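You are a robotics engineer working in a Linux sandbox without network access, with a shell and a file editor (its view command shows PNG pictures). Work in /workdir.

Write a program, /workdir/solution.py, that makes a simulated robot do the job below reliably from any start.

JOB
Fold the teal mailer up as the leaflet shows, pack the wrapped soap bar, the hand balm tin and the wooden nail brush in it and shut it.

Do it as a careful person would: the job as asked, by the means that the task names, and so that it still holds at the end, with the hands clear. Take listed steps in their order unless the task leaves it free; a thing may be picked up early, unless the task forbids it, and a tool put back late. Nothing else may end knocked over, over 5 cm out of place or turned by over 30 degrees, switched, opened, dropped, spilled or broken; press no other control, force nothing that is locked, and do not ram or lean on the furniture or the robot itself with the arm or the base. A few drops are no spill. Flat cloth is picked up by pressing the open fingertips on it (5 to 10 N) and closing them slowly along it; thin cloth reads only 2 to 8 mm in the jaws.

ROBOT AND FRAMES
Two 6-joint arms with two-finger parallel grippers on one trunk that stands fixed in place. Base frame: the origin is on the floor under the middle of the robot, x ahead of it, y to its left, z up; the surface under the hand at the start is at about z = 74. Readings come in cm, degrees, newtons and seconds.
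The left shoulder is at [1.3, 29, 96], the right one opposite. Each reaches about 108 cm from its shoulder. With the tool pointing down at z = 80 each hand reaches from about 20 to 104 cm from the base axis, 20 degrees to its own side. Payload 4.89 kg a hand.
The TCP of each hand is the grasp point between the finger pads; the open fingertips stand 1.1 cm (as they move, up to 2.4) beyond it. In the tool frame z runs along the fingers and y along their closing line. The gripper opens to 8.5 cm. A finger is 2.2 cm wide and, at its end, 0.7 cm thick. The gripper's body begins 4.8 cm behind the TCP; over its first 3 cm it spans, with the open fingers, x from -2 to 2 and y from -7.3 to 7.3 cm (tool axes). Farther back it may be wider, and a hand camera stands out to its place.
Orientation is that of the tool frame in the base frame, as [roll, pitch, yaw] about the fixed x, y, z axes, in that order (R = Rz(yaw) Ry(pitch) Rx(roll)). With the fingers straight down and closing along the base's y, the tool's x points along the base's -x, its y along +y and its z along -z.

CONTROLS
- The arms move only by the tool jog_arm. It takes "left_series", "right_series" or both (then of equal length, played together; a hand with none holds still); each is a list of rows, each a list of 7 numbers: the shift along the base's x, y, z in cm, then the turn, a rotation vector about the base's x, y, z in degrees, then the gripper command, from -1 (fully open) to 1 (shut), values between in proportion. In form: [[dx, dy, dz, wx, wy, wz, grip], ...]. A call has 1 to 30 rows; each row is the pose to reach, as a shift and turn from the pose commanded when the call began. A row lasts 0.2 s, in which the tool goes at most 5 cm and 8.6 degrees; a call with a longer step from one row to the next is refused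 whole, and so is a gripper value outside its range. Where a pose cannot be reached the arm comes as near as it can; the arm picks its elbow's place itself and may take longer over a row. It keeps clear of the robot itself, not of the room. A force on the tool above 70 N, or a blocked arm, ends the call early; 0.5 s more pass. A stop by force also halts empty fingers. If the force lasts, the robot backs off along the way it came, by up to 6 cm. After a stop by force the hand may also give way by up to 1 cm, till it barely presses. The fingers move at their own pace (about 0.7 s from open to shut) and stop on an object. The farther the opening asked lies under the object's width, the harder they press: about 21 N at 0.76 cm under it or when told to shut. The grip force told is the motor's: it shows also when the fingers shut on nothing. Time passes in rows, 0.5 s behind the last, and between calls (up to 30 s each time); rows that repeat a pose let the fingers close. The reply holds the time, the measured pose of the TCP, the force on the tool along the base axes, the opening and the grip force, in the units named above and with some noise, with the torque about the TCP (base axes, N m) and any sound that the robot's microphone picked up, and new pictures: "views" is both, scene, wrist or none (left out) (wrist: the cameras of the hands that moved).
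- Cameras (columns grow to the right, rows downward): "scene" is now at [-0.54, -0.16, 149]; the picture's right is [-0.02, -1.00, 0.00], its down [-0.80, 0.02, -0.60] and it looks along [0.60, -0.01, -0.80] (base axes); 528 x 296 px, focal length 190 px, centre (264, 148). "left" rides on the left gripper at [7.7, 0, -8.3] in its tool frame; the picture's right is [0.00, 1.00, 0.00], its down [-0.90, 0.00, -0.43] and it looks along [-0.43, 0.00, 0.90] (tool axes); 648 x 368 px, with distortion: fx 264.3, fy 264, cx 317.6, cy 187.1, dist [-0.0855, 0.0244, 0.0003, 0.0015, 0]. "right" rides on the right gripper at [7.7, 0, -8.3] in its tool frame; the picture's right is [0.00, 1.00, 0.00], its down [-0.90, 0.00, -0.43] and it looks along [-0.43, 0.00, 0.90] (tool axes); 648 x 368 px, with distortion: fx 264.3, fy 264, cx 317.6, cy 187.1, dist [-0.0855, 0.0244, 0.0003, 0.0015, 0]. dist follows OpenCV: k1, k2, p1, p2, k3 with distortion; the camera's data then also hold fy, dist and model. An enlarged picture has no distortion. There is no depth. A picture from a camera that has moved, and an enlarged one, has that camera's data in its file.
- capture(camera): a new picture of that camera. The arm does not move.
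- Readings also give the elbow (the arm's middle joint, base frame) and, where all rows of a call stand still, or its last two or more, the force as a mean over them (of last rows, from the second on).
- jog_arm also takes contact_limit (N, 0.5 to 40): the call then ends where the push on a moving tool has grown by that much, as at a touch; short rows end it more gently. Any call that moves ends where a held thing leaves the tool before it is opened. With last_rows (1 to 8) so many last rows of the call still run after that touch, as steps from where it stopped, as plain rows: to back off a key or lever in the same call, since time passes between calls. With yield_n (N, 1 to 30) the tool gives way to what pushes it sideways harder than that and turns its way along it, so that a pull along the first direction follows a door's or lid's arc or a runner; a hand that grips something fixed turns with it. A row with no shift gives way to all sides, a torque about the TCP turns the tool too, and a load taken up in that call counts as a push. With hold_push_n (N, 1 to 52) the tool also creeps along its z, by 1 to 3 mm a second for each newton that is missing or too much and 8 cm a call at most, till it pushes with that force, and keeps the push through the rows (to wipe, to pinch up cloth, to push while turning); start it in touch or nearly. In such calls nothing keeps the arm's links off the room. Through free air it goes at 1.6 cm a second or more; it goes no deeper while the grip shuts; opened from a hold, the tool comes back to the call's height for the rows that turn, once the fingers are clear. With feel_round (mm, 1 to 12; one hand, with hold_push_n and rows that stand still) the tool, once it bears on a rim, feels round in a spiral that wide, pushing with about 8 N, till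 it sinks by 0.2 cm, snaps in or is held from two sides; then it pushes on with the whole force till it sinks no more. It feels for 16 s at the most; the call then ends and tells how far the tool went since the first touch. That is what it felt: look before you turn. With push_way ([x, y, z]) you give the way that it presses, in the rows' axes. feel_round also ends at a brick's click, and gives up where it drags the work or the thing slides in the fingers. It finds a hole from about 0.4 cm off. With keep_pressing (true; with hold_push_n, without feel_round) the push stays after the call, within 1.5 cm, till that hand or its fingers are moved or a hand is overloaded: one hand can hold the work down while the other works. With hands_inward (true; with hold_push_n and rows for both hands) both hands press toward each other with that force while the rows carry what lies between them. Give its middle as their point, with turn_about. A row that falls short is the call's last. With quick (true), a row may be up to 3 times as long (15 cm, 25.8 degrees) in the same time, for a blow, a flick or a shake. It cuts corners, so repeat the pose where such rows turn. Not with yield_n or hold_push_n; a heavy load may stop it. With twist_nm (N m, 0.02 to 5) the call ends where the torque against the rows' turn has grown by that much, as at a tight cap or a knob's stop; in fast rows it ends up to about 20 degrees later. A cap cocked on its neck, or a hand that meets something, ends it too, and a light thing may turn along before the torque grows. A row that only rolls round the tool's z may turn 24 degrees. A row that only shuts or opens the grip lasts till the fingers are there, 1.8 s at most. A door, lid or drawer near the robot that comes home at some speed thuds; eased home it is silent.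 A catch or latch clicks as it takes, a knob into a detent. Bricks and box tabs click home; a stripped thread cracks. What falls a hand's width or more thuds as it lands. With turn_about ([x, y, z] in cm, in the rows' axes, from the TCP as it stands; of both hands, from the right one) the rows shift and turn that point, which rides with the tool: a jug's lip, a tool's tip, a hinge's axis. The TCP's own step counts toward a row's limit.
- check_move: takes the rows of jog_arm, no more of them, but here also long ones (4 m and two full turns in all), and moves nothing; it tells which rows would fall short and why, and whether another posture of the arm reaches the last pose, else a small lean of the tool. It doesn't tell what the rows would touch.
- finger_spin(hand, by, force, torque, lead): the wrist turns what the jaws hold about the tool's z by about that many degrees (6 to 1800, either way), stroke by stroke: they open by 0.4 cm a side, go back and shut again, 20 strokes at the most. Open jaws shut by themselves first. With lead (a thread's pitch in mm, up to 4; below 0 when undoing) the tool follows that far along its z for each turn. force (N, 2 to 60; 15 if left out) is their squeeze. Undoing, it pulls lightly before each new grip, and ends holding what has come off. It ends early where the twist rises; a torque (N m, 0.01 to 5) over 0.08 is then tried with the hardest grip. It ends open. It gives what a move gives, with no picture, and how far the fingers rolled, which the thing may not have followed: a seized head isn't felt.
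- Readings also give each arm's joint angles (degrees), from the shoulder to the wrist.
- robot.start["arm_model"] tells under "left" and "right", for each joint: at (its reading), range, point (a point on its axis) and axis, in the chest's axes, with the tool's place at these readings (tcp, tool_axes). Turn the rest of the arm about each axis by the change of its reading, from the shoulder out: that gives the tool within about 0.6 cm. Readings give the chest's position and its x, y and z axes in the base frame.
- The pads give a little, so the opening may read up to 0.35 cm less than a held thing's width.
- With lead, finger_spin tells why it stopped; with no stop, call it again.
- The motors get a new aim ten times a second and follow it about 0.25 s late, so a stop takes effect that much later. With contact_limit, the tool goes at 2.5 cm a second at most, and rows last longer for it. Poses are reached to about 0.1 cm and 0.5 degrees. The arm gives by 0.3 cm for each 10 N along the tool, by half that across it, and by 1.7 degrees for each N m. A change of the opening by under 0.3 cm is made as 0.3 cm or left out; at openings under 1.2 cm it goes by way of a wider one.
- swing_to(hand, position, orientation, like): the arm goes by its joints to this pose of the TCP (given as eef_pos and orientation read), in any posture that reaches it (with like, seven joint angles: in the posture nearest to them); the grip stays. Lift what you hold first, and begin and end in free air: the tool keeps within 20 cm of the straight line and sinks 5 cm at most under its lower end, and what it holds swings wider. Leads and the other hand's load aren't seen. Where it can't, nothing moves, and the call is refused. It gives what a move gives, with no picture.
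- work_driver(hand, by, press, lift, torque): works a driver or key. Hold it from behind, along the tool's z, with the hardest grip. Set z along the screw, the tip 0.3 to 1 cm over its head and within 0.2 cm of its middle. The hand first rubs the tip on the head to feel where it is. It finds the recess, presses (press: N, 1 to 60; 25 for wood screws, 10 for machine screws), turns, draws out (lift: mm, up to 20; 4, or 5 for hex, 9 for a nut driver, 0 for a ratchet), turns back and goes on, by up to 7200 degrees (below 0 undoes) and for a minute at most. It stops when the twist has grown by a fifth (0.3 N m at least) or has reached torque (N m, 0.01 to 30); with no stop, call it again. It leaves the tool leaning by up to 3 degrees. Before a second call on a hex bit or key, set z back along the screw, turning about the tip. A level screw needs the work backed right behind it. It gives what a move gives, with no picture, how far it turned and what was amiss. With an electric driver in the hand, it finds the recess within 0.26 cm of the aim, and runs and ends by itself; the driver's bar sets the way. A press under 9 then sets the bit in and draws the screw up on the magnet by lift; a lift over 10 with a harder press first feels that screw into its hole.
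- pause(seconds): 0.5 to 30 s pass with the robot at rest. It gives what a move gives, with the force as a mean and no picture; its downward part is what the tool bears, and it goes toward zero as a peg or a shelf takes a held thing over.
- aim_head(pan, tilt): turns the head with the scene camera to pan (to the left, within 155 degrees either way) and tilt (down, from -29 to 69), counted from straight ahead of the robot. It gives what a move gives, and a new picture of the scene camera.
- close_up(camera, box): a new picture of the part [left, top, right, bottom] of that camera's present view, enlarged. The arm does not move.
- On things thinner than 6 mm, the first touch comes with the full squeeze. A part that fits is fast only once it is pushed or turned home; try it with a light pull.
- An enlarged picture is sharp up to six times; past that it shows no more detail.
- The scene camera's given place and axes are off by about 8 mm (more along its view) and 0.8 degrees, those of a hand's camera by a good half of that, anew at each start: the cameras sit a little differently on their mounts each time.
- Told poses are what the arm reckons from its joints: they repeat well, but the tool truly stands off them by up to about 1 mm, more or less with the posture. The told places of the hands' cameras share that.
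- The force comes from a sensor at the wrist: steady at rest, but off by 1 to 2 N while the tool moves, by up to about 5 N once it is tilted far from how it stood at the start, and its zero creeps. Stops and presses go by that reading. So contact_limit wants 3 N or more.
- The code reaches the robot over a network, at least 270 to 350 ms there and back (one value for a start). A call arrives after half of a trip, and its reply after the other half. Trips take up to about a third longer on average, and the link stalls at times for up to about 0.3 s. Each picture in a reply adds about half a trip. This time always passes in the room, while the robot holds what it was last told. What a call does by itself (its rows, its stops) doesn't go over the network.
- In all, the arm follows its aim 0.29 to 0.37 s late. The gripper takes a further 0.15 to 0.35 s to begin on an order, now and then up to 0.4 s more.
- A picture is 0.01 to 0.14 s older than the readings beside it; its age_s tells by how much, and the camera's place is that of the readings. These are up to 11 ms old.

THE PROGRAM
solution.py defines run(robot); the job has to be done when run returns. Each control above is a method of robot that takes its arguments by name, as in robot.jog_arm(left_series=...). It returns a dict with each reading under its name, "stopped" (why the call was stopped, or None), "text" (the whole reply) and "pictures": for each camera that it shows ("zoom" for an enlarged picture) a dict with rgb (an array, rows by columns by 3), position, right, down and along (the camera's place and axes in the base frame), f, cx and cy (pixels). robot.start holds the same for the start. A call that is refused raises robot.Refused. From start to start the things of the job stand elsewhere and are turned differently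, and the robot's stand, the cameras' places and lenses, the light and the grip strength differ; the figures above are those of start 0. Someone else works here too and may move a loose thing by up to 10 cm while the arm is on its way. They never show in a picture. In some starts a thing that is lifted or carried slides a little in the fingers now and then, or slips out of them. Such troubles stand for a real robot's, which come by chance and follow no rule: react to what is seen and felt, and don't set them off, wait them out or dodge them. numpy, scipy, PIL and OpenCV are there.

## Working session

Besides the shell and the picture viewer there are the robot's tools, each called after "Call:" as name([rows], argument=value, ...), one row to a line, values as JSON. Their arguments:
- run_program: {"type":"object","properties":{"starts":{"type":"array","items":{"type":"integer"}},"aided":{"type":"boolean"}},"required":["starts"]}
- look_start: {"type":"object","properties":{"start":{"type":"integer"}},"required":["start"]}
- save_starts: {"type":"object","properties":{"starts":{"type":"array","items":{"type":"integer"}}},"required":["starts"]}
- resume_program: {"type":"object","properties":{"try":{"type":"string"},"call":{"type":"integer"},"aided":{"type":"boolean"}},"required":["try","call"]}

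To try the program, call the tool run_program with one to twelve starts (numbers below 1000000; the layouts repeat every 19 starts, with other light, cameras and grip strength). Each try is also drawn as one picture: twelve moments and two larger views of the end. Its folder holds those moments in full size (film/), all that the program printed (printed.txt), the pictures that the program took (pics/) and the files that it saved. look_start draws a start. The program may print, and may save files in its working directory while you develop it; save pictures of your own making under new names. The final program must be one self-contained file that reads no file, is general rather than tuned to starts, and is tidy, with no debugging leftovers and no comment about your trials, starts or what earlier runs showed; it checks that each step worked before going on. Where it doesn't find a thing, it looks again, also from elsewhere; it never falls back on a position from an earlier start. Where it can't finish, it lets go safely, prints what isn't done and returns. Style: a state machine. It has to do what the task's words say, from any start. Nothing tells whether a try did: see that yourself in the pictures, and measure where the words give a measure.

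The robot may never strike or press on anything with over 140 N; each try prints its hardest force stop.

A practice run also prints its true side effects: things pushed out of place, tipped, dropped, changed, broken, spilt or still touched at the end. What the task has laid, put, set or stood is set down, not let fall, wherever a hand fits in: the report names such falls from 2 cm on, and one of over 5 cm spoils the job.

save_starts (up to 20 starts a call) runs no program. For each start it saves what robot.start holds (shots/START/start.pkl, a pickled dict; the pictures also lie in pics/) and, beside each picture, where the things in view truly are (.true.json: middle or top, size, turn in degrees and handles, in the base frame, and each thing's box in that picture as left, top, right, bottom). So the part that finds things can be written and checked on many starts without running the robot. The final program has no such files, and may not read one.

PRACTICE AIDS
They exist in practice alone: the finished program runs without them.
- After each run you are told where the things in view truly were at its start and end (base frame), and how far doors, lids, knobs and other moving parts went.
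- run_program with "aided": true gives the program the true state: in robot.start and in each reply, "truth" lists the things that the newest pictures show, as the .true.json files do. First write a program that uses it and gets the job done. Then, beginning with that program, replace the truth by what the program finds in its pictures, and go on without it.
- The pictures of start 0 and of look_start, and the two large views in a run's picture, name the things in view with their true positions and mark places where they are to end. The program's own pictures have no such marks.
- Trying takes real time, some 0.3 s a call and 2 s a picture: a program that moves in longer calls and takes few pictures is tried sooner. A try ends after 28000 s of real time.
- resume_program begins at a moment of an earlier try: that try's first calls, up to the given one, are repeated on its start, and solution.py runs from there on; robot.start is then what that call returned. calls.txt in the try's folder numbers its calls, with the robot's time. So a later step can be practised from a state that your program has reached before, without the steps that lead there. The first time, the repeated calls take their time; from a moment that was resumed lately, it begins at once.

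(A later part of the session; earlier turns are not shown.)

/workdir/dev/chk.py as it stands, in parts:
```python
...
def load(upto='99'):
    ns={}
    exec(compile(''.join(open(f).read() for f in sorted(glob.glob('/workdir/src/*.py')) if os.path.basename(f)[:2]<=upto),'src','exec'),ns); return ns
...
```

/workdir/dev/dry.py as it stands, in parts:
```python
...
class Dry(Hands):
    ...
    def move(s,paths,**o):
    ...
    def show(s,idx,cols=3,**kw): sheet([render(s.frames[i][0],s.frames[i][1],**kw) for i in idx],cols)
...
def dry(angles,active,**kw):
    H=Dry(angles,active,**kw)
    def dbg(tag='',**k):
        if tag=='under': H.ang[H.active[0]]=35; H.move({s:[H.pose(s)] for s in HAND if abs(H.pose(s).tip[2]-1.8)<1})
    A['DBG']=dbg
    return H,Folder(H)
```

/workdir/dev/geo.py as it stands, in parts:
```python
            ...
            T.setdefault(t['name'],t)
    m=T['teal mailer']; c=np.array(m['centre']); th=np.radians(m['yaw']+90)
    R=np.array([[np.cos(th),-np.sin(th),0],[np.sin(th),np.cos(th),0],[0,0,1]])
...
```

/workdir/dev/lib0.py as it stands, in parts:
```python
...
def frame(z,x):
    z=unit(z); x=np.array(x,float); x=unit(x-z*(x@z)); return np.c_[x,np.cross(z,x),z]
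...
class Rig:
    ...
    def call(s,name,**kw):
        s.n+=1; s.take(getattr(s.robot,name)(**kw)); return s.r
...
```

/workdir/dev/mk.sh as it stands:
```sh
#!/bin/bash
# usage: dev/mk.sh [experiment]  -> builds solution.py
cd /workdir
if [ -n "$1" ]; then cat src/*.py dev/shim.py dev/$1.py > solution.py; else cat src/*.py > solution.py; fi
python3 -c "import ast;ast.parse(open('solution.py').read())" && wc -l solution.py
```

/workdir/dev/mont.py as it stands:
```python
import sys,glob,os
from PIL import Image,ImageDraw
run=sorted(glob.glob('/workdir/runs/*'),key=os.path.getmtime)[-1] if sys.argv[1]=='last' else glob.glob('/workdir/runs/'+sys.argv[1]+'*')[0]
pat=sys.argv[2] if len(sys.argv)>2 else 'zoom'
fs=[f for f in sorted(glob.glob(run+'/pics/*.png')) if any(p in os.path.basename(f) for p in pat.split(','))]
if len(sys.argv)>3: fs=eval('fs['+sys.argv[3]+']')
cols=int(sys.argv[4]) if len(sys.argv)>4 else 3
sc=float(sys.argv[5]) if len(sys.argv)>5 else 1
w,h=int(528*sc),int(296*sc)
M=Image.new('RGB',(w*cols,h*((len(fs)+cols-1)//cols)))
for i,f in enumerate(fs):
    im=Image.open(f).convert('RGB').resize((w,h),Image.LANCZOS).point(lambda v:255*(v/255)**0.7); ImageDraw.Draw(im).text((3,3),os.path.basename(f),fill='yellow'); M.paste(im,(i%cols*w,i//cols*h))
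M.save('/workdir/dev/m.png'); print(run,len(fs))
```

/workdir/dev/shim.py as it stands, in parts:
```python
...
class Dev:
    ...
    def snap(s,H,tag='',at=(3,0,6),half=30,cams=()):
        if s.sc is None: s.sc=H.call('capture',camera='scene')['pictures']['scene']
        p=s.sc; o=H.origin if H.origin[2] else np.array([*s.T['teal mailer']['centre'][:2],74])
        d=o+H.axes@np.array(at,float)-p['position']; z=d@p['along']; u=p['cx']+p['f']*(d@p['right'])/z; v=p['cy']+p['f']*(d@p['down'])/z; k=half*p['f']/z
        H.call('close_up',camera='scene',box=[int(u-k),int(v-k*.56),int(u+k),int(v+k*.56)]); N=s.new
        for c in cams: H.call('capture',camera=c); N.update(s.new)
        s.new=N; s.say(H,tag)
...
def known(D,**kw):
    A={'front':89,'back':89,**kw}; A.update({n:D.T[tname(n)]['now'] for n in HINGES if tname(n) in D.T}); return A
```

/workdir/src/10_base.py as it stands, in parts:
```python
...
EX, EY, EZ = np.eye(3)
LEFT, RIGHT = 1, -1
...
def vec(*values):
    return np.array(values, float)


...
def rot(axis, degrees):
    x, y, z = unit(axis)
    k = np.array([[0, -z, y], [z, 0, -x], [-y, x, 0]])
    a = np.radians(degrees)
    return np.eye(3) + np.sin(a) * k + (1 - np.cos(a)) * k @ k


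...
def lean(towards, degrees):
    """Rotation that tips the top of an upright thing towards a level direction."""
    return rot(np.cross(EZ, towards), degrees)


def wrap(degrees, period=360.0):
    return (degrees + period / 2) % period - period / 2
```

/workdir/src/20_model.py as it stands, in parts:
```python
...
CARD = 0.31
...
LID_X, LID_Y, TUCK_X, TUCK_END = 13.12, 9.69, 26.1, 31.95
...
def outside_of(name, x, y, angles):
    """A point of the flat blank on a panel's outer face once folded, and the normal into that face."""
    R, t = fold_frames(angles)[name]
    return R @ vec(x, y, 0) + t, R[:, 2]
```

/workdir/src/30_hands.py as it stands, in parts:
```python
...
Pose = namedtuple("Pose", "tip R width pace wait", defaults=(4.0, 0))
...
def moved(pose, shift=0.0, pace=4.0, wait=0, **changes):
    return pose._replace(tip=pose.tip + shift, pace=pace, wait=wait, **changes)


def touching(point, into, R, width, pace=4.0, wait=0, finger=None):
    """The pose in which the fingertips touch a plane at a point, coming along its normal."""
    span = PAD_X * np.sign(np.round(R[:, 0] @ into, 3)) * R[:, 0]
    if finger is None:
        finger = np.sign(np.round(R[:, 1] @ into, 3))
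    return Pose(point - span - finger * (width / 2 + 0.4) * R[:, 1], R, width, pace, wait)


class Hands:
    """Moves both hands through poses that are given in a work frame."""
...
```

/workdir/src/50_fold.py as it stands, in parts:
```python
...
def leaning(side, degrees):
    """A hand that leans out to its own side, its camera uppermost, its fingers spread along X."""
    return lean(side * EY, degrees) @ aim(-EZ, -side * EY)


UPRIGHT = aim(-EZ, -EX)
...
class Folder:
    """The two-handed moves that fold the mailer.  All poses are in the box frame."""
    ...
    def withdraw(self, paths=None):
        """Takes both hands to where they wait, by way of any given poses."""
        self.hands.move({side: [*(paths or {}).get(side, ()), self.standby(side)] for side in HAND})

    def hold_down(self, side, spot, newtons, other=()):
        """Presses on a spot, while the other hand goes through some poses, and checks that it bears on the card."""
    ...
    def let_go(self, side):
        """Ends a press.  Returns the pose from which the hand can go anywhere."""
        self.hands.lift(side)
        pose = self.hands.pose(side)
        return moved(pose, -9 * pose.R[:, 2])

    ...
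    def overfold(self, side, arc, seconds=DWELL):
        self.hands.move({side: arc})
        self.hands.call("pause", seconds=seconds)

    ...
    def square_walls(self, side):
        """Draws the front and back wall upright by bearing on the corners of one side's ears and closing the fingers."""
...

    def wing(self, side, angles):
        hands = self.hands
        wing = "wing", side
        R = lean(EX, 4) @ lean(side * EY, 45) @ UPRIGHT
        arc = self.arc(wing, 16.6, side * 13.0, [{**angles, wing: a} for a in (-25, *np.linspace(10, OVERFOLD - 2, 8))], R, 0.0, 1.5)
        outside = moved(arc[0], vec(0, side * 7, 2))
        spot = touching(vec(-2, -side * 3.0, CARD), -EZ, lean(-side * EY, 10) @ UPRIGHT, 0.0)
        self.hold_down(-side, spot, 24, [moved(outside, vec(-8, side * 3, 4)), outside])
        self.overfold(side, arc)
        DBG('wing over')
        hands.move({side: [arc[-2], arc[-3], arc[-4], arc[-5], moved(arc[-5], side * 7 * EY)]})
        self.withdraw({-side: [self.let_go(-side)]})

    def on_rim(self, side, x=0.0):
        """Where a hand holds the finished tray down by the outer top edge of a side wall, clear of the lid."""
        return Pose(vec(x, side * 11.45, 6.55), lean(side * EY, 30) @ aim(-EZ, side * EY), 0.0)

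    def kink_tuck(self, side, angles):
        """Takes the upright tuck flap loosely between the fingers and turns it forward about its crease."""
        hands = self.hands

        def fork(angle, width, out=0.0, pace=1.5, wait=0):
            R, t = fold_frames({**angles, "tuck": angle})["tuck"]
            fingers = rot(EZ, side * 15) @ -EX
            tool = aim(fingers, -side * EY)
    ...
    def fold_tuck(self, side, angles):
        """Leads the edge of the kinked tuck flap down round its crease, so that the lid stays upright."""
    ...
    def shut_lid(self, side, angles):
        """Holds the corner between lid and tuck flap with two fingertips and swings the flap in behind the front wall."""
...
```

```bash
cd /workdir
python3 - <<'E'
import json
for n,t in json.load(open('shots/12/pics/000_scene.true.json')).items():
    if isinstance(t,list):
        for u in t:
            if any(k in u['name'] for k in ('left lid wing','tuck','mailer lid','inside')) or u['name']=='teal mailer': print(u)
s=open('src/50_fold.py').read()
i=s.index('    def wing(self'); j=s.index('    def on_rim(')
s=s[:i]+'''    def wing(self, side, angles):
        """Turns a wing of the lid in with the front finger and creases it sharply against the lid with both."""
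        hands = self.hands
        wing = "wing", side

        def pushing(angle, width, pace=1.5, wait=0):
            R = rot(EZ, -side * 12) @ leaning(side, 52)
            point, _ = outside_of(wing, 19.6, side * (LID_Y + 4.3), {**angles, wing: angle})
            return Pose(point + R[:, 1] * np.sign(R[0, 1]) * width / 2 - 0.8 * R[:, 0], R, width, pace, wait)

        arc = [pushing(a, 5.6) for a in (-25, *np.linspace(10, 125, 7))]
        outside = moved(arc[0], vec(0, side * 7, 2))
        spot = touching(vec(-2, -side * 3.0, CARD), -EZ, lean(-side * EY, 10) @ UPRIGHT, 0.0)
        self.hold_down(-side, spot, 24, [moved(outside, vec(-8, side * 3, 4)), outside])
        near = pushing(138, 3.3, 0.5)
        pinch = moved(near, vec(0.3, 0, 0), width=0.5, wait=4)
        hands.move({side: arc + [near]})
        DBG('near')
        self.overfold(side, [pinch])
        DBG('pinched')
        hands.move({side: [moved(near, wait=3), arc[-1], arc[-2], arc[-3], arc[-4], moved(arc[-4], side * 7 * EY)]})
        self.withdraw({-side: [self.let_go(-side)]})

'''+s[j:]
open('src/50_fold.py','w').write(s)
E
cat > dev/t3.py <<'E'
from dry import *
an={'front':89,'back':89,'lid':0,('wing',1):23}
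for s in(1,-1): an.update({('outer',s):90,('top',s):90,('inner',s):90,('front ear',s):90,('back ear',s):90})
for s in (1,-1):
    H,F=dry(an,[('wing',s)],limits={('wing',s):150}); F.wing(s,an); an['wing',s]=88; print()
H.show([40,46,52,58,62,64],3,eye=(-30,-20,80),at=(3,-5,14),f=800,size=(450,380))
E
cd dev; python3 t3.py
```

```text
{'name': 'teal mailer', 'centre': [53.2, 3.0, 74.1], 'size': [21.6, 13.3, 0.3], 'yaw': -87.0, 'tilt': 0, 'foot_top_z': [74.0, 74.3], 'box': [238, 134, 293, 161]}
{'name': 'teal mailer inside', 'top': [53.6, 3.0, 74.3], 'size': [17.2, 10.6], 'yaw': -87.0}
{'name': 'teal mailer left lid wing', 'centre': [72.3, 16.2, 74.1], 'handles': [[73.6, 18.6, 74.1]], 'moves': 'turns', 'axis': [1.0, 0.05, 0.0], 'pivot': [72.1, 13.7, 74.1], 'now': 0.0, 'shut_open': [90.0, 0.0], 'box': [233, 103, 246, 122]}
m1 f36 RL R.coupler/topR=1.0 R.coupler/innerR=1.0 | wingL=23(23) j5 81..90 j6 10..29 j5 46..87 j6 -0..50 
      hold 2.220446049250313e-16 [ 0.  0. 24.]
m2 f61 L L.pad/lid=0.1 L.spring/wingL=0.7 L.cam/tuck=0.8 R.coupler/topR=0.8 R.coupler/innerR=0.8 | wingL=136(136) backing pad follower j5 41..45 j6 51..66 
m3 f62 L L.backing/lid=-0.6 L.pad/wingL=-0.5 R.coupler/topR=0.8 R.coupler/innerR=0.8 L.cam/tuck=0.9 | wingL=150(150) backing pad j5 41..41 j6 65..65 
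m4 f77 L L.pad/lid=0.1 L.spring/wingL=0.7 L.cam/tuck=0.8 R.coupler/topR=0.8 R.coupler/innerR=0.8 | wingL=86(150) j5 41..45 j6 50..66 
m5 f80 R R.coupler/topR=1.4 R.coupler/innerR=1.4 | wingL=86(150) j5 81..81 j6 29..29 
m6 f114 LR  | wingL=86(150) j5 49..90 j6 -5..47 j5 81..90 j6 9..29 

m1 f36 LR L.body/wingL=0.5 L.coupler/topL=1.0 L.coupler/innerL=1.0 | wingR=0(0) j5 80..90 j6 -4..19 j5 42..86 j6 13..62 
      hold 2.220446049250313e-16 [ 0.  0. 24.]
m2 f61 R R.pad/lid=0.1 L.base/wingL=0.6 R.spring/wingR=0.7 R.cam/tuck=0.8 L.coupler/topL=0.8 | wingR=136(136) backing pad follower j5 38..41 j6 63..81 
m3 f62 R R.backing/lid=-0.7 R.pad/wingR=-0.5 L.base/wingL=0.6 L.coupler/topL=0.8 L.coupler/innerL=0.8 | wingR=150(150) backing pad j5 38..38 j6 81..81 
m4 f77 R R.pad/lid=0.1 L.base/wingL=0.6 R.spring/wingR=0.7 R.cam/tuck=0.8 L.coupler/topL=0.8 | wingR=86(150) j5 38..41 j6 64..81 
m5 f80 L L.base/wingL=0.8 L.coupler/topL=1.4 L.coupler/innerL=1.4 | wingR=86(150) j5 81..81 j6 19..19 
m6 f114 LR L.body/wingL=0.9 | wingR=86(150) j5 80..90 j6 -5..19 j5 44..90 j6 9..59 
```

```bash
cd /workdir; cat > dev/x1.py <<'E'
def run(robot):
    global DBG
    D=Dev(robot); H=Hands(D); H.width={LEFT:0.0,RIGHT:0.0}; D.snap(H); D.frame(H); F=Folder(H)
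    DBG=lambda tag='',**k: D.snap(H,tag,at=(3,0,12),half=28)
    for s in (LEFT,RIGHT):
        F.wing(s,known(D)); DBG('wing'); D.frame(H)
E
dev/mk.sh x1
```

```text
688 solution.py
```

Call:
resume_program(try="049_start12", call=161, aided=true)

```text
start 12: the program ran to its end; ended at 434 s after 24 calls; force stops 0; side effects: none; picture: runs/052_start12/film.png
truly, at the start (base frame, cm): teal mailer middle [53.2, 3.0, 74.1], turned -87.0 degrees; wrapped soap bar middle [43.5, 34.6, 75.0], turned -22.0 degrees; teal mailer inside top [53.6, 3.0, 74.3], turned -87.0 degrees; hand balm tin middle [64.5, -27.9, 74.9], turned 95.0 degrees; wooden nail brush middle [45.6, -28.2, 75.0], turned -145.0 degrees; teal mailer left inner wall middle [52.1, 24.2, 74.1], turned to 0.0 degrees (shut 90.0, open 0.0); teal mailer left wall top middle [52.2, 20.7, 74.1], turned to 0.0 degrees (shut 90.0, open 0.0); teal mailer left back ear middle [62.2, 17.0, 74.1], turned to 0.0 degrees (shut 90.0, open 0.0); teal mailer left outer wall middle [52.4, 17.1, 74.1], turned to 0.0 degrees (shut 90.0, open 0.0); teal mailer left lid wing middle [72.3, 16.2, 74.1], turned to 0.0 degrees (shut 90.0, open 0.0); teal mailer left front ear middle [42.7, 16.0, 74.1], turned to -0.0 degrees (shut 90.0, open 0.0); teal mailer right inner wall middle [54.3, -18.2, 74.1], turned to 0.0 degrees (shut 90.0, open 0.0); leaflet middle [87.0, -32.5, 87.3], turned -94.0 degrees; teal mailer right wall top middle [54.1, -14.7, 74.1], turned to 0.0 degrees (shut 90.0, open 0.0); teal mailer back wall middle [63.1, 3.5, 74.1], turned to -0.0 degrees (shut 90.0, open 0.0); teal mailer right outer wall middle [53.9, -11.1, 74.1], turned to 0.0 degrees (shut 90.0, open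 0.0)
truly, at the end (base frame, cm): teal mailer middle [53.6, 2.8, 74.1], turned -89.0 degrees; wrapped soap bar middle [43.5, 34.6, 75.0], turned -22.0 degrees; teal mailer inside top [54.0, 2.8, 74.3], turned -89.0 degrees; hand balm tin middle [64.5, -27.9, 74.9], turned 95.0 degrees; wooden nail brush middle [45.6, -28.2, 75.0], turned -145.0 degrees; teal mailer left lid wing middle [57.5, 12.3, 87.3], turned to 97.1 degrees (shut 90.0, open 0.0); teal mailer right lid wing middle [58.0, -6.3, 87.3], turned to 101.8 degrees (shut 90.0, open 0.0); teal mailer right wall top middle [53.9, -7.7, 80.6], turned to 94.1 degrees (shut 90.0, open 0.0); teal mailer left wall top middle [53.4, 13.3, 80.6], turned to 93.0 degrees (shut 90.0, open 0.0); teal mailer right front ear middle [50.2, -7.8, 77.3], turned to 89.6 degrees (shut 90.0, open 0.0); teal mailer left front ear middle [49.7, 13.2, 77.3], turned to 89.6 degrees (shut 90.0, open 0.0); teal mailer right outer wall middle [53.9, -8.0, 77.4], turned to 89.6 degrees (shut 90.0, open 0.0); teal mailer left outer wall middle [53.4, 13.7, 77.4], turned to 89.6 degrees (shut 90.0, open 0.0); teal mailer right inner wall middle [53.9, -7.3, 77.4], turned to 85.3 degrees (shut 90.0, open 0.0); teal mailer left inner wall middle [53.4, 12.9, 77.4], turned to 86.4 degrees (shut 90.0, open 0.0); teal mailer right back ear middle [57.5, -7.6, 77.2], turned to 89.6 degrees (shut 90.0, open 0.0)
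truly, parts that move: teal mailer left inner wall turns from 90 (shut) to 0 (open) degrees: 0 at the start, 0 to 110.2 on the way, 86.4 at the end; teal mailer left wall top turns from 90 (shut) to 0 (open) degrees: 0 at the start, 0 to 98.6 on the way, 93 at the end; teal mailer left back ear turns from 90 (shut) to 0 (open) degrees: 0 at the start, -6.3 to 135.3 on the way, 89.6 at the end; teal mailer left outer wall turns from 90 (shut) to 0 (open) degrees: 0 at the start, 0 to 96 on the way, 89.6 at the end; teal mailer left lid wing turns from 90 (shut) to 0 (open) degrees: 0 at the start, 0 to 172 on the way, 97.1 at the end; teal mailer left front ear turns from 90 (shut) to 0 (open) degrees: -0 at the start, -6.1 to 136 on the way, 89.6 at the end; teal mailer right inner wall turns from 90 (shut) to 0 (open) degrees: 0 at the start, 0 to 100.2 on the way, 85.3 at the end; teal mailer right wall top turns from 90 (shut) to 0 (open) degrees: 0 at the start, -0.3 to 99.2 on the way, 94.1 at the end
[2 t=374]  R(48.4 -24.3 93.9) F(-0 1 -1) w0.0       fearL=90 wingL=23 outerL=90 topL=93 innerL=86 fearR=90 bearR=90 outerR=90 topR=94 innerR=85 [53.6, 2.8, 74.1] -89.0 0
      hold -0.09334862810906297 [-5.07 -3.2  19.2 ]
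[6 t=386] near L(5.6 6.8 12.6) F(1 1 -2) w3.3 R(-2.0 -2.6 0.3) F(-6 -3 23) w0.0       front=89 back=90 bearL=90 wingL=139 [53.6, 2.9, 74.1] -89.0 0
[9 t=394] pinched L(6.1 6.6 12.6) F(4 -4 -1) w1.0 R(-2.0 -2.6 0.3) F(-6 -3 23) w0.0       lid=1 wingL=172 [53.6, 2.9, 74.1] -89.0 0
[13 t=404] wing       wingL=102 [53.6, 2.9, 74.1] -89.0 0
      hold -0.06483134764273113 [-5.17  2.34 20.05]
[17 t=416] near L(-1.9 2.6 0.3) F(-6 2 22) w0.0 R(5.1 -6.9 12.5) F(4 -4 -5) w3.4       wingR=136 [53.6, 2.9, 74.1] -89.0 0
[20 t=424] pinched L(-1.9 2.6 0.3) F(-6 2 23) w0.0 R(5.7 -6.7 12.5) F(7 2 -4) w1.1       lid=4 wingR=172 [53.6, 2.8, 74.1] -89.0 0
[24 t=434] wing       wingL=97 wingR=102 [53.6, 2.8, 74.1] -89.0 0
```

```bash
cd /workdir
cat > dev/x1.py <<'E'
def run(robot):
    global DBG
    D=Dev(robot); H=Hands(D); H.width={LEFT:0.0,RIGHT:0.0}; D.snap(H); D.frame(H); F=Folder(H)
    DBG=lambda tag='',**k: None
    F.kink_tuck(LEFT,known(D)); D.snap(H,'kink'); D.frame(H)
    F.fold_tuck(LEFT,known(D)); D.snap(H,'tuck'); D.frame(H)
    DBG=lambda tag='',**k: D.snap(H,tag,at=(0,0,9),half=24,cams=['left','right'])
    F.shut_lid(LEFT,known(D)); DBG('shut')
    H.call('pause',seconds=5); DBG('later')
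E
dev/mk.sh x1
```

```text
691 solution.py
```

Call:
resume_program(try="052_start12", call=185, aided=true)

```text
start 12: the program ran to its end; ended at 543 s after 53 calls; force stops 0; side effects: none; picture: runs/053_start12/film.png
truly, at the start (base frame, cm): teal mailer middle [53.2, 3.0, 74.1], turned -87.0 degrees; wrapped soap bar middle [43.5, 34.6, 75.0], turned -22.0 degrees; teal mailer inside top [53.6, 3.0, 74.3], turned -87.0 degrees; hand balm tin middle [64.5, -27.9, 74.9], turned 95.0 degrees; wooden nail brush middle [45.6, -28.2, 75.0], turned -145.0 degrees; teal mailer left inner wall middle [52.1, 24.2, 74.1], turned to 0.0 degrees (shut 90.0, open 0.0); teal mailer left wall top middle [52.2, 20.7, 74.1], turned to 0.0 degrees (shut 90.0, open 0.0); teal mailer left back ear middle [62.2, 17.0, 74.1], turned to 0.0 degrees (shut 90.0, open 0.0); teal mailer left outer wall middle [52.4, 17.1, 74.1], turned to 0.0 degrees (shut 90.0, open 0.0); teal mailer left lid wing middle [72.3, 16.2, 74.1], turned to 0.0 degrees (shut 90.0, open 0.0); teal mailer left front ear middle [42.7, 16.0, 74.1], turned to -0.0 degrees (shut 90.0, open 0.0); teal mailer right inner wall middle [54.3, -18.2, 74.1], turned to 0.0 degrees (shut 90.0, open 0.0); leaflet middle [87.0, -32.5, 87.3], turned -94.0 degrees; teal mailer right wall top middle [54.1, -14.7, 74.1], turned to 0.0 degrees (shut 90.0, open 0.0); teal mailer back wall middle [63.1, 3.5, 74.1], turned to -0.0 degrees (shut 90.0, open 0.0); teal mailer right outer wall middle [53.9, -11.1, 74.1], turned to 0.0 degrees (shut 90.0, open 0.0)
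truly, at the end (base frame, cm): teal mailer middle [53.7, 3.1, 74.1], turned -89.0 degrees; wrapped soap bar middle [43.5, 34.6, 75.0], turned -22.0 degrees; hand balm tin middle [64.5, -27.9, 74.9], turned 95.0 degrees; wooden nail brush middle [45.6, -28.2, 75.0], turned -145.0 degrees; teal mailer left wall top middle [53.5, 13.6, 80.6], turned to 92.9 degrees (shut 90.0, open 0.0); teal mailer right wall top middle [53.8, -7.4, 80.6], turned to 93.9 degrees (shut 90.0, open 0.0); teal mailer left outer wall middle [53.5, 13.9, 77.4], turned to 89.6 degrees (shut 90.0, open 0.0); teal mailer right outer wall middle [53.8, -7.8, 77.4], turned to 89.6 degrees (shut 90.0, open 0.0); teal mailer left inner wall middle [53.5, 13.2, 77.4], turned to 86.5 degrees (shut 90.0, open 0.0); teal mailer left lid wing middle [53.5, 12.5, 78.0], turned to 97.1 degrees (shut 90.0, open 0.0); teal mailer right inner wall middle [53.8, -7.1, 77.4], turned to 85.4 degrees (shut 90.0, open 0.0); teal mailer right lid wing middle [53.8, -6.1, 78.0], turned to 101.6 degrees (shut 90.0, open 0.0); teal mailer lid middle [53.7, 3.1, 80.4], turned to 90.9 degrees (shut 90.0, open 0.0); teal mailer front wall middle [47.0, 3.0, 77.4], turned to 89.2 degrees (shut 90.0, open 0.0); teal mailer tuck flap middle [47.3, 3.0, 77.3], turned to 88.8 degrees (shut 90.0, open 0.0); teal mailer back wall middle [60.3, 3.2, 77.4], turned to 91.2 degrees (shut 90.0, open 0.0)
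truly, parts that move: teal mailer left inner wall turns from 90 (shut) to 0 (open) degrees: 0 at the start, 0 to 86.5 on the way, 86.5 at the end; teal mailer left wall top turns from 90 (shut) to 0 (open) degrees: 0 at the start, 0 to 93.1 on the way, 92.9 at the end; teal mailer left back ear turns from 90 (shut) to 0 (open) degrees: 0 at the start, 0 to 89.6 on the way, 89.6 at the end; teal mailer left outer wall turns from 90 (shut) to 0 (open) degrees: 0 at the start, 0 to 89.6 on the way, 89.6 at the end; teal mailer left lid wing turns from 90 (shut) to 0 (open) degrees: 0 at the start, 0 to 172 on the way, 97.1 at the end; teal mailer left front ear turns from 90 (shut) to 0 (open) degrees: -0 at the start, -0 to 89.6 on the way, 89.6 at the end; teal mailer right inner wall turns from 90 (shut) to 0 (open) degrees: 0 at the start, 0 to 85.4 on the way, 85.4 at the end; teal mailer right wall top turns from 90 (shut) to 0 (open) degrees: 0 at the start, 0 to 94.2 on the way, 93.9 at the end
[2 t=434]  R(48.2 -24.2 93.9) F(-1 -0 -0) w0.0       bearL=90 wingL=97 outerL=90 topL=93 innerL=86 bearR=90 wingR=102 outerR=90 topR=94 innerR=85 [53.6, 2.8, 74.1] -89.0 0
      hold -0.31179056078849765 [-2.65 -2.24 21.73]
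[11 t=465] kink       tuck=34 [53.6, 2.9, 74.1] -89.0 0
      hold -0.2572942331027148 [-3.22 -2.49 21.79]
[20 t=492] tuck       tuck=67 [53.7, 3.0, 74.1] -89.0 0
      hold -0.29519248761512795 [-3.27 -2.8  22.11]
[26 t=504] astride L(0.0 2.0 15.5) F(-0 1 6) w3.9 R(-3.5 -11.5 6.2) F(-3 -3 30) w0.0       front=89 back=91 lid=27 tuck=111 [53.7, 3.0, 74.1] -89.0 0
      # 27 STOP stopped in row 3 (left hand): the held thing left the tool; 
[31 t=510] above rim L(-3.2 2.0 11.0) F(-4 -0 7) w3.7 R(-3.5 -11.5 6.2) F(-3 -4 30) w0.0       lid=58 tuck=115 [53.7, 3.0, 74.1] -89.0 0
[35 t=514] entered L(-4.3 2.0 8.5) F(-2 0 6) w4.1 R(-3.4 -11.5 6.2) F(-2 -4 30) w0.0       lid=72 tuck=106 [53.7, 3.0, 74.1] -89.0 0
[39 t=519] down L(-5.8 2.0 7.0) F(-0 0 3) w5.5 R(-3.4 -11.5 6.2) F(-2 -3 30) w0.0       lid=88 tuck=92 [53.7, 3.0, 74.1] -89.0 0
[43 t=524] pressed L(-5.6 2.0 6.4) F(0 1 7) w5.5 R(-3.4 -11.5 6.2) F(-2 -4 30) w0.0       lid=91 tuck=89 fearL=90 [53.7, 3.0, 74.1] -89.0 0
[49 t=534] shut        [53.7, 3.1, 74.1] -89.0 0
[53 t=541] later        [53.7, 3.1, 74.1] -89.0 0
```

```bash
cd /workdir; cp -r src /workdir/dev/src_053; python3 dev/mont.py last zoom,left 3:16 4 0.8
```

```text
/workdir/runs/053_start12 13
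```

View /workdir/dev/m.png

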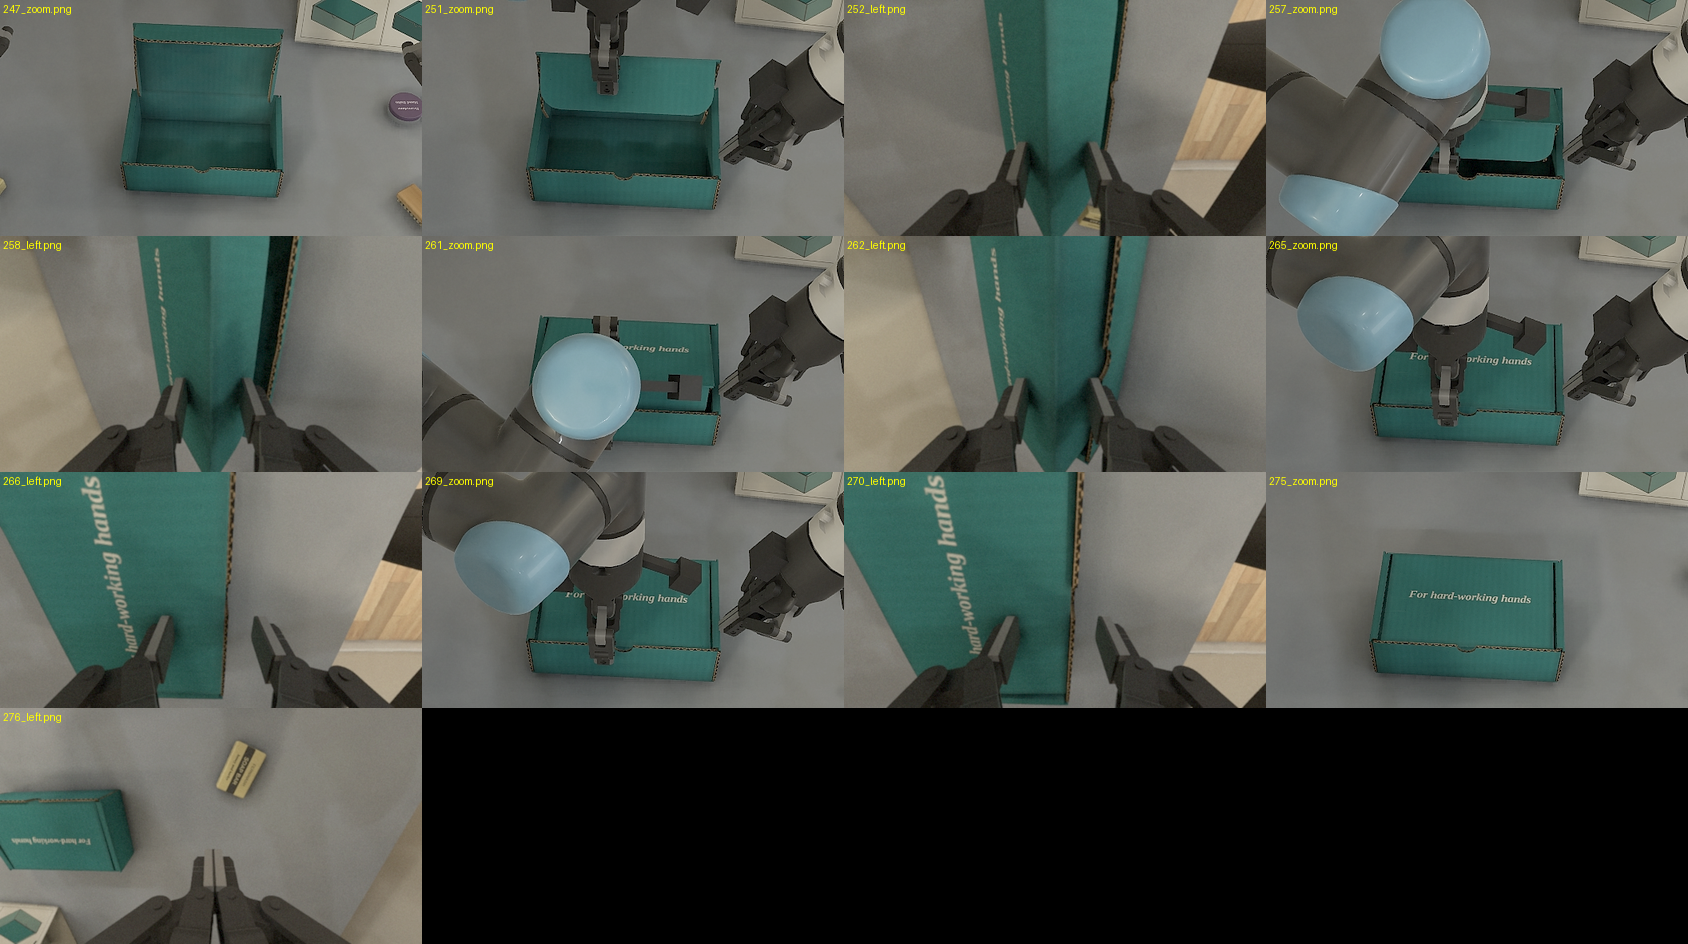

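```bash
cd /workdir; cat dev/top.py; python3 - <<'E'
import json,pickle
d=json.load(open('shots/12/pics/000_scene.true.json')); print(type(d), list(d)[:30])
st=pickle.load(open('shots/12/start.pkl','rb')); print(st.keys()); print({k:(v if k!='rgb' else v.shape) for k,v in st['pictures']['left'].items()}); print({k:(v if k!='rgb' else v.shape) for k,v in st['pictures']['scene'].items()})
E
```

```text
import pickle,numpy as np,cv2
from PIL import Image,ImageDraw
def top(p,z=74.1,res=2.6):
    xs=np.arange(125,15,-1/res); ys=np.arange(90,-90,-1/res)
    X,Y=np.meshgrid(xs,ys,indexing='ij'); d=np.stack([X,Y,X*0+z],-1)-p['position']
    zz=d@p['along']; u=p['cx']+p['f']*(d@p['right'])/zz; v=p['cy']+p['f']*(d@p['down'])/zz
    return cv2.remap(p['rgb'],(u-.5).astype('f'),(v-.5).astype('f'),cv2.INTER_CUBIC)
ims=[]
for s in range(19):
    p=pickle.load(open(f'/workdir/shots/{s}/start.pkl','rb'))['pictures']['scene']
    im=Image.fromarray(top(p)).point(lambda v:255*(v/255)**0.7); d=ImageDraw.Draw(im); d.text((3,3),str(s),fill='yellow')
    for x in range(20,121,20):
        for y in range(-80,81,20): d.ellipse([(90-y)*2.6-1,(125-x)*2.6-1,(90-y)*2.6+1,(125-x)*2.6+1],fill='red' if (x,y)!=(60,0) else 'yellow')
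    ims.append(np.array(im))
ims.append(np.zeros_like(ims[0]))
Image.fromarray(np.vstack([np.hstack(ims[i*4:i*4+4]) for i in range(5)])).save('/workdir/dev/sheet.png')
<class 'dict'> ['time_s', 'things']
dict_keys(['stopped', 'text', 'time', 'left_eef_pos', 'left_orientation', 'left_contact_force', 'left_torque', 'left_width', 'left_grasp_force', 'left_joint angles', 'left_elbow', 'right_eef_pos', 'right_orientation', 'right_contact_force', 'right_torque', 'right_width', 'right_grasp_force', 'right_joint angles', 'right_elbow', 'chest position', 'chest axes', 'head pan, tilt', 'pictures', 'arm_model'])
{'position': array([ 51.48,  27.83, 108.24]), 'right': array([-2.2e-03,  1.0e+00, -9.0e-04]), 'down': array([0.9012, 0.0024, 0.4334]), 'along': array([ 4.334e-01,  2.000e-04, -9.012e-01]), 'f': 264.3, 'cx': 317.6, 'cy': 187.1, 'fy': 264.0, 'dist': array([-0.0855,  0.0244,  0.0003,  0.0015,  0.    ]), 'model': 'radial', 'age_s': 0.026, 'rgb': (368, 648, 3)}
{'position': array([ -0.7 ,   0.61, 148.84]), 'right': array([ 0.0763, -0.9971,  0.    ]), 'down': array([-0.8068, -0.0618, -0.5876]), 'along': array([ 0.5859,  0.0449, -0.8091]), 'f': 224.8, 'cx': 264.0, 'cy': 148.0, 'age_s': 0.027, 'rgb': (296, 528, 3)}
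```

```bash
cd /workdir; cat > dev/lay.py <<'E'
import sys; sys.path.insert(0,'/workdir/dev')
from chk import *
import json,pickle
def truth(s):
    T={}
    for c in('left','right','scene'): T.update({t['name']:t for t in json.load(open(f'/workdir/shots/{s}/pics/000_{c}.true.json'))['things']})
    return T
if __name__=='__main__':
    from top import top
    ims=[]
    for s in range(19):
        st=pickle.load(open(f'/workdir/shots/{s}/start.pkl','rb')); T=truth(s); m=T['teal mailer']
        print(s,m['centre'],wrap(m['yaw']+90),*[(n.split()[-1],T[n]['centre'][:2]) if n in T else '-' for n in('wrapped soap bar','hand balm tin','wooden nail brush')],*( [T['leaflet']['centre'],T['leaflet']['yaw']] if 'leaflet' in T else []),st['head pan, tilt'],st['pictures']['scene']['f'],np.round(st['chest position'],1),np.round(st['left_eef_pos']),np.round(st['right_eef_pos']))
E
python3 dev/lay.py
```

```text
0 [56.9, -6.1, 74.1] 21.0 ('bar', [51.0, 24.8]) ('tin', [54.0, -41.2]) ('brush', [66.0, -42.3]) [-1.1, 52.8] 189.6 [-0. -0. 96.] [ 64.   7. 101.] [ 58. -36. 104.]
1 [66.3, 5.7, 74.1] -7.0 ('bar', [52.6, 26.2]) ('tin', [55.0, -26.4]) ('brush', [70.8, -27.6]) [6.6, 51.6] 196.3 [-0. -0. 96.] [59. 23. 99.] [ 61. -24. 104.]
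2 [68.5, 2.0, 74.1] 60.0 ('bar', [65.8, 32.8]) ('tin', [55.6, -24.7]) ('brush', [75.5, -34.4]) [4.9, 50.2] 186.5 [ 0. -0. 96.] [ 62.  23. 102.] [ 61. -33.  99.]
3 [45.2, -0.2, 74.1] -5.0 ('bar', [50.9, 33.3]) ('tin', [45.3, -30.7]) ('brush', [56.4, -33.4]) [87.3, -34.0, 87.3] -90.0 [-4.0, 56.4] 182.9 [ 0.  0. 96.] [ 54.  15. 108.] [ 63. -43. 104.]
4 [60.4, 9.9, 74.1] -26.0 ('bar', [73.0, 40.6]) ('tin', [58.2, -31.1]) ('brush', [66.4, -17.9]) [4.2, 49.7] 208.0 [ 0.  0. 96.] [ 66.  31. 102.] [ 59. -25. 100.]
5 [66.6, -5.9, 74.1] -111.0 ('bar', [52.0, 28.8]) ('tin', [52.1, -40.1]) ('brush', [42.4, -31.2]) [88.9, -45.8, 87.3] -100.0 [1.3, 53.7] 212.5 [-0. -0. 96.] [ 54.  14. 107.] [ 61. -44. 105.]
6 [66.9, 13.7, 74.1] 13.0 ('bar', [47.6, 39.0]) ('tin', [70.2, -31.5]) ('brush', [55.1, -15.2]) [8.1, 51.1] 235.2 [-0.  0. 96.] [56. 31. 99.] [ 64. -19. 105.]
7 [65.2, 9.8, 74.1] 125.0 ('bar', [58.4, 45.3]) ('tin', [62.4, -18.7]) ('brush', [78.4, -14.5]) [4.7, 48.6] 230.5 [ 0. -0. 96.] [ 51.  31. 102.] [ 55. -11. 104.]
8 [68.9, 13.9, 74.1] -60.0 ('bar', [61.9, 46.9]) ('tin', [70.8, -24.3]) ('brush', [53.2, -24.5]) [13.8, 51.8] 221.6 [ 0. -0. 96.] [ 62.  31. 106.] [ 53. -19. 107.]
9 [49.0, -7.1, 74.1] 11.0 ('bar', [70.5, 19.6]) ('tin', [45.6, -38.1]) ('brush', [60.0, -41.2]) [-11.3, 54.1] 243.0 [ 0. -0. 96.] [ 55.  13. 102.] [ 58. -38.  98.]
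10 [47.4, -5.9, 74.1] 12.0 ('bar', [49.8, 30.2]) ('tin', [41.9, -35.5]) ('brush', [66.3, -32.0]) [0.8, 56.4] 183.8 [ 0.  0. 96.] [ 65.  19. 104.] [ 52. -41.  98.]
11 [77.6, 29.4, 74.1] -76.0 ('bar', [66.5, 52.9]) ('tin', [61.7, -15.9]) ('brush', [80.3, -13.4]) [10.4, 46.9] 177.7 [ 0. -0. 96.] [ 62.  41. 107.] [ 55. -10.  98.]
12 [53.2, 3.0, 74.1] 3.0 ('bar', [43.5, 34.6]) ('tin', [64.5, -27.9]) ('brush', [45.6, -28.2]) [87.0, -32.5, 87.3] -94.0 [4.4, 54.0] 224.8 [ 0.  0. 96.] [ 59.  28. 100.] [ 59. -35. 102.]
13 [56.0, -1.5, 74.1] 19.0 ('bar', [63.8, 40.4]) ('tin', [49.2, -31.7]) ('brush', [77.4, -23.3]) [97.0, -29.0, 87.3] -83.0 [-0.4, 50.2] 236.7 [-0.  0. 96.] [63. 28. 97.] [ 71. -36. 102.]
14 [65.4, 15.0, 74.1] 51.0 ('bar', [51.9, 44.7]) ('tin', [45.5, -28.2]) ('brush', [80.6, -10.2]) [2.0, 50.2] 242.6 [ 0. -0. 96.] [ 58.  28. 100.] [ 60. -20.  98.]
15 [56.6, 2.7, 74.1] -28.0 ('bar', [48.6, 29.3]) ('tin', [52.1, -25.2]) ('brush', [61.1, -35.6]) [0.0, 53.6] 243.0 [-0.  0. 96.] [ 58.  15. 103.] [ 52. -22. 104.]
16 [57.2, 12.9, 74.1] 14.0 ('bar', [77.4, 37.4]) ('tin', [52.3, -13.1]) ('brush', [77.2, -24.8]) [6.5, 49.7] 179.1 [ 0. -0. 96.] [ 56.  33. 105.] [ 53. -19. 106.]
17 [52.1, 3.0, 74.1] -59.0 ('bar', [45.9, 39.8]) ('tin', [49.9, -34.5]) ('brush', [62.9, -41.7]) [90.4, -40.9, 87.3] -84.0 [6.0, 55.4] 209.1 [ 0. -0. 96.] [ 58.  15. 105.] [ 59. -34. 105.]
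18 [47.8, -2.9, 74.1] -22.0 ('bar', [46.4, 27.7]) ('tin', [44.4, -33.0]) ('brush', [58.8, -38.2]) [83.5, -41.7, 87.3] -74.0 [3.4, 58.4] 197.7 [ 0. -0. 96.] [64.  9. 99.] [ 59. -47. 107.]
```

View /workdir/dev/sheet.png

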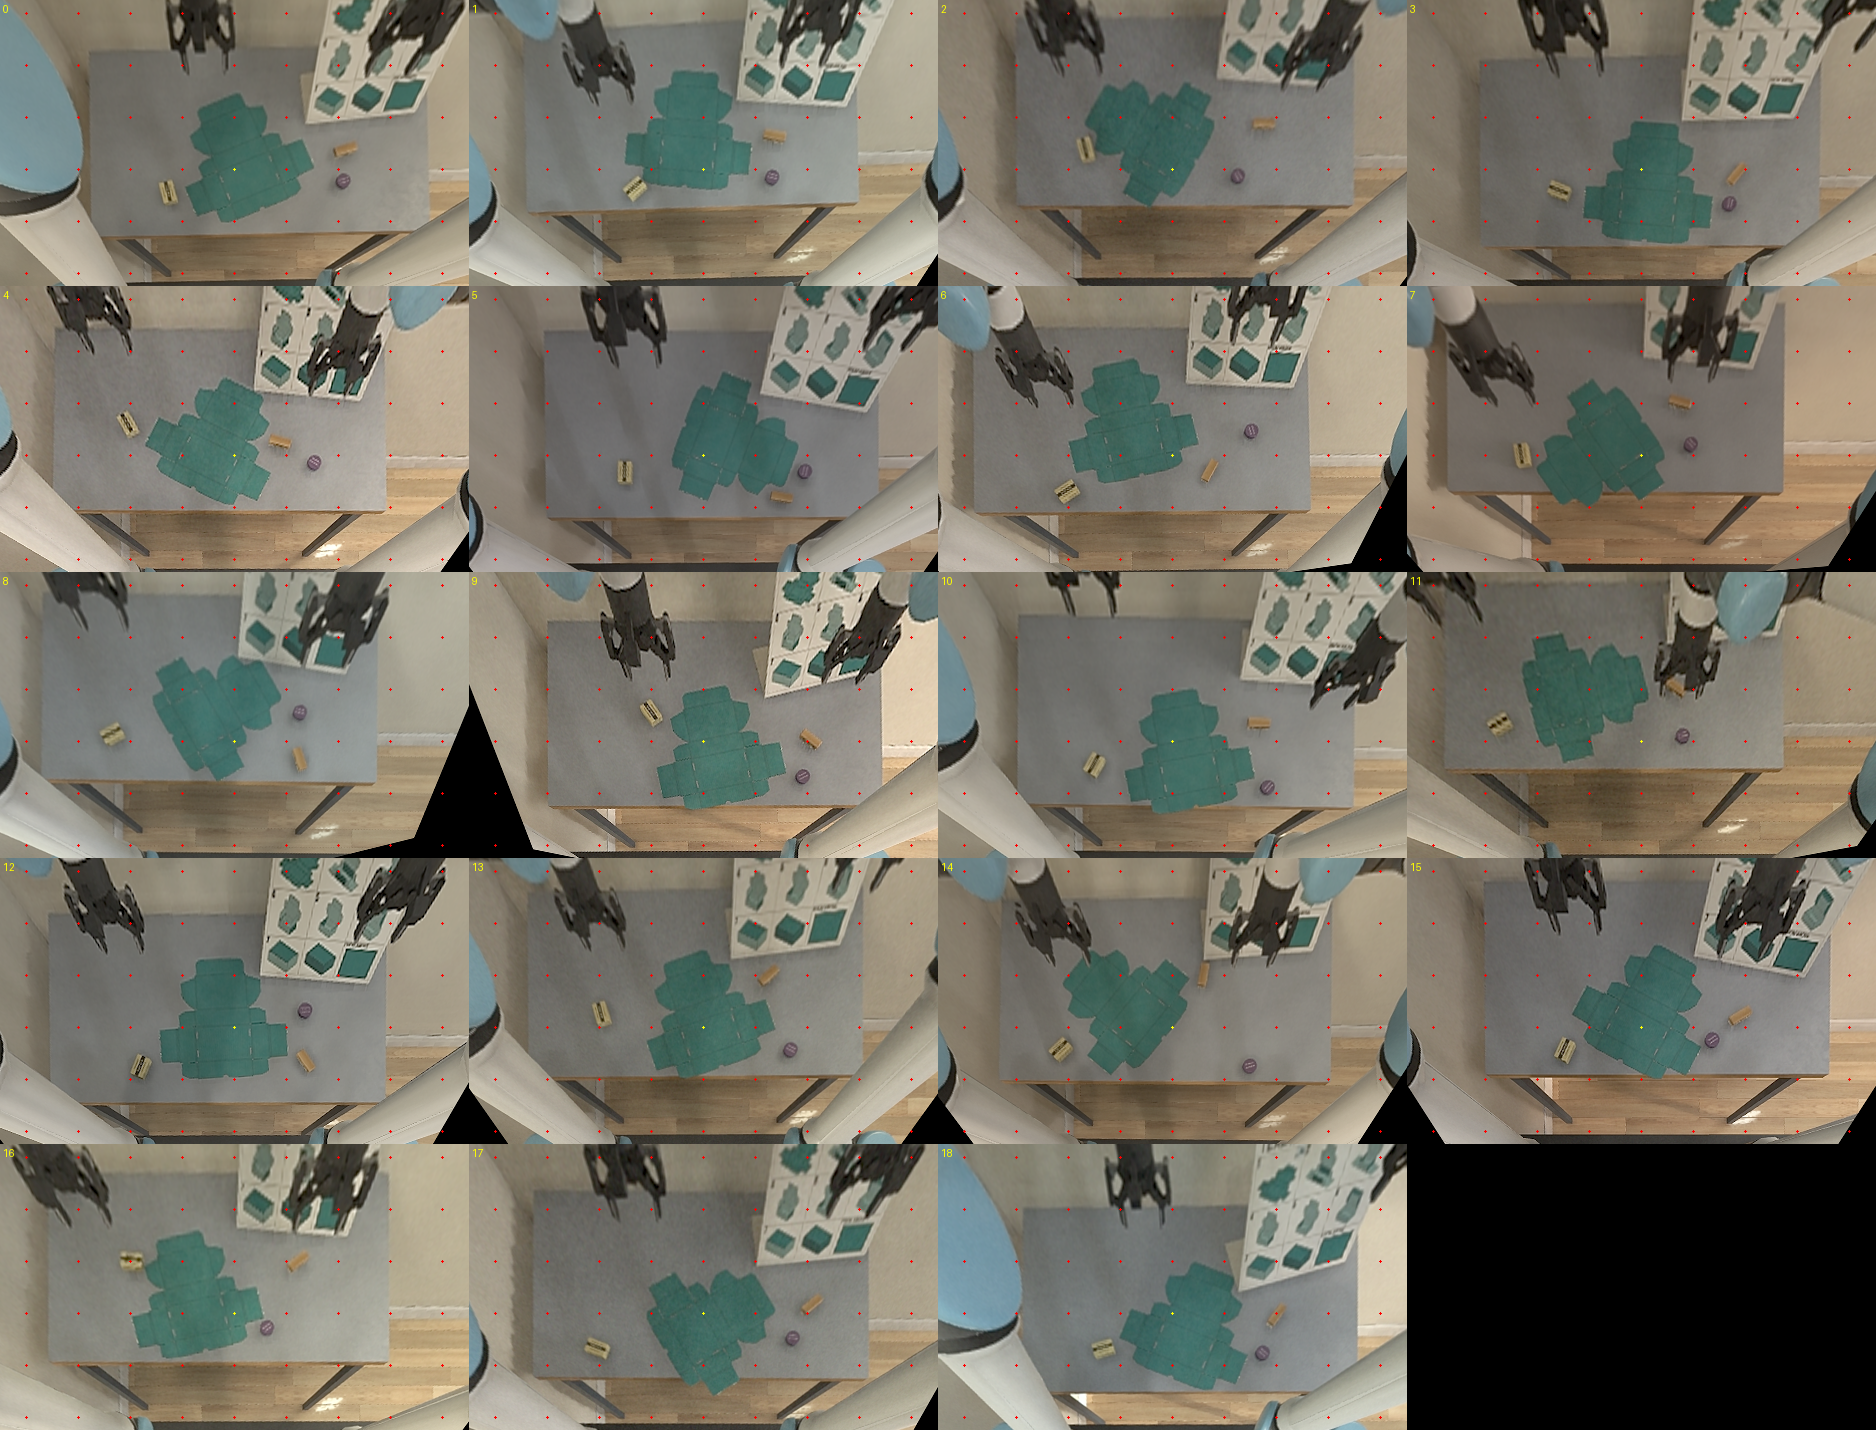

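```bash
cd /workdir; for r in 029 030 031 032 033 034; do echo == $r; grep -A0 -h "over" runs/${r}_start12/printed.txt | cut -c1-220 | head -3; done; grep -l "pinch\|limit" dev/e*.py; grep -h "14[0-9]\.\|15[0-9]\." runs/01[5-9]*/printed.txt runs/02*/printed.txt | cut -c1-200 | head
```

```text
== 029
[12 t=28] over L [-3.6 -0.   2.9] F[-5. -2.  8.] w6.7 R [2.6 0.  0.6] F[-2. -5. 34.] w0.0
--
[33 t=83] over L [0.1 5.9 6.7] F[ 1. -0. -1.] w0.0 R [ -0.  -19.7   1. ] F[-4. -1. 21.] w0.0
== 030
[20 t=85] over L [0.  5.9 6.7] F[ 1.  0. -1.] w0.0 R [  0.  -19.7   1. ] F[-4. -3. 21.] w0.0
== 031
== 032
== 033
[19 t=88] over L [0.1 5.8 6.8] F[ 4. -1.  0.] w0.0 R [  0.  -19.6   1. ] F[-5. -0. 24.] w0.0
== 034
[8 t=118] ear over L [-0.2  3.   0.6] F[-3.  2. 24.] w0.0 R [-3.  -7.7  4.2] F[ 2. -0. -1.] w0.0
--
[12 t=130] ear over L [-0.2  2.9  0.6] F[-3.  1. 24.] w0.0 R [ 3.2 -7.7  3.5] F[ 2.  0. -0.] w0.0
dev/e1.py
dev/e2.py
dev/e4.py
dev/e6.py
dev/e7.py
dev/e8.py
     {'R wall top': 1.2, 'R outer wall': 142.2, 'R inner wall': 1.3} ([53.2, 3.1, 74.1], -87.0, 0)
```

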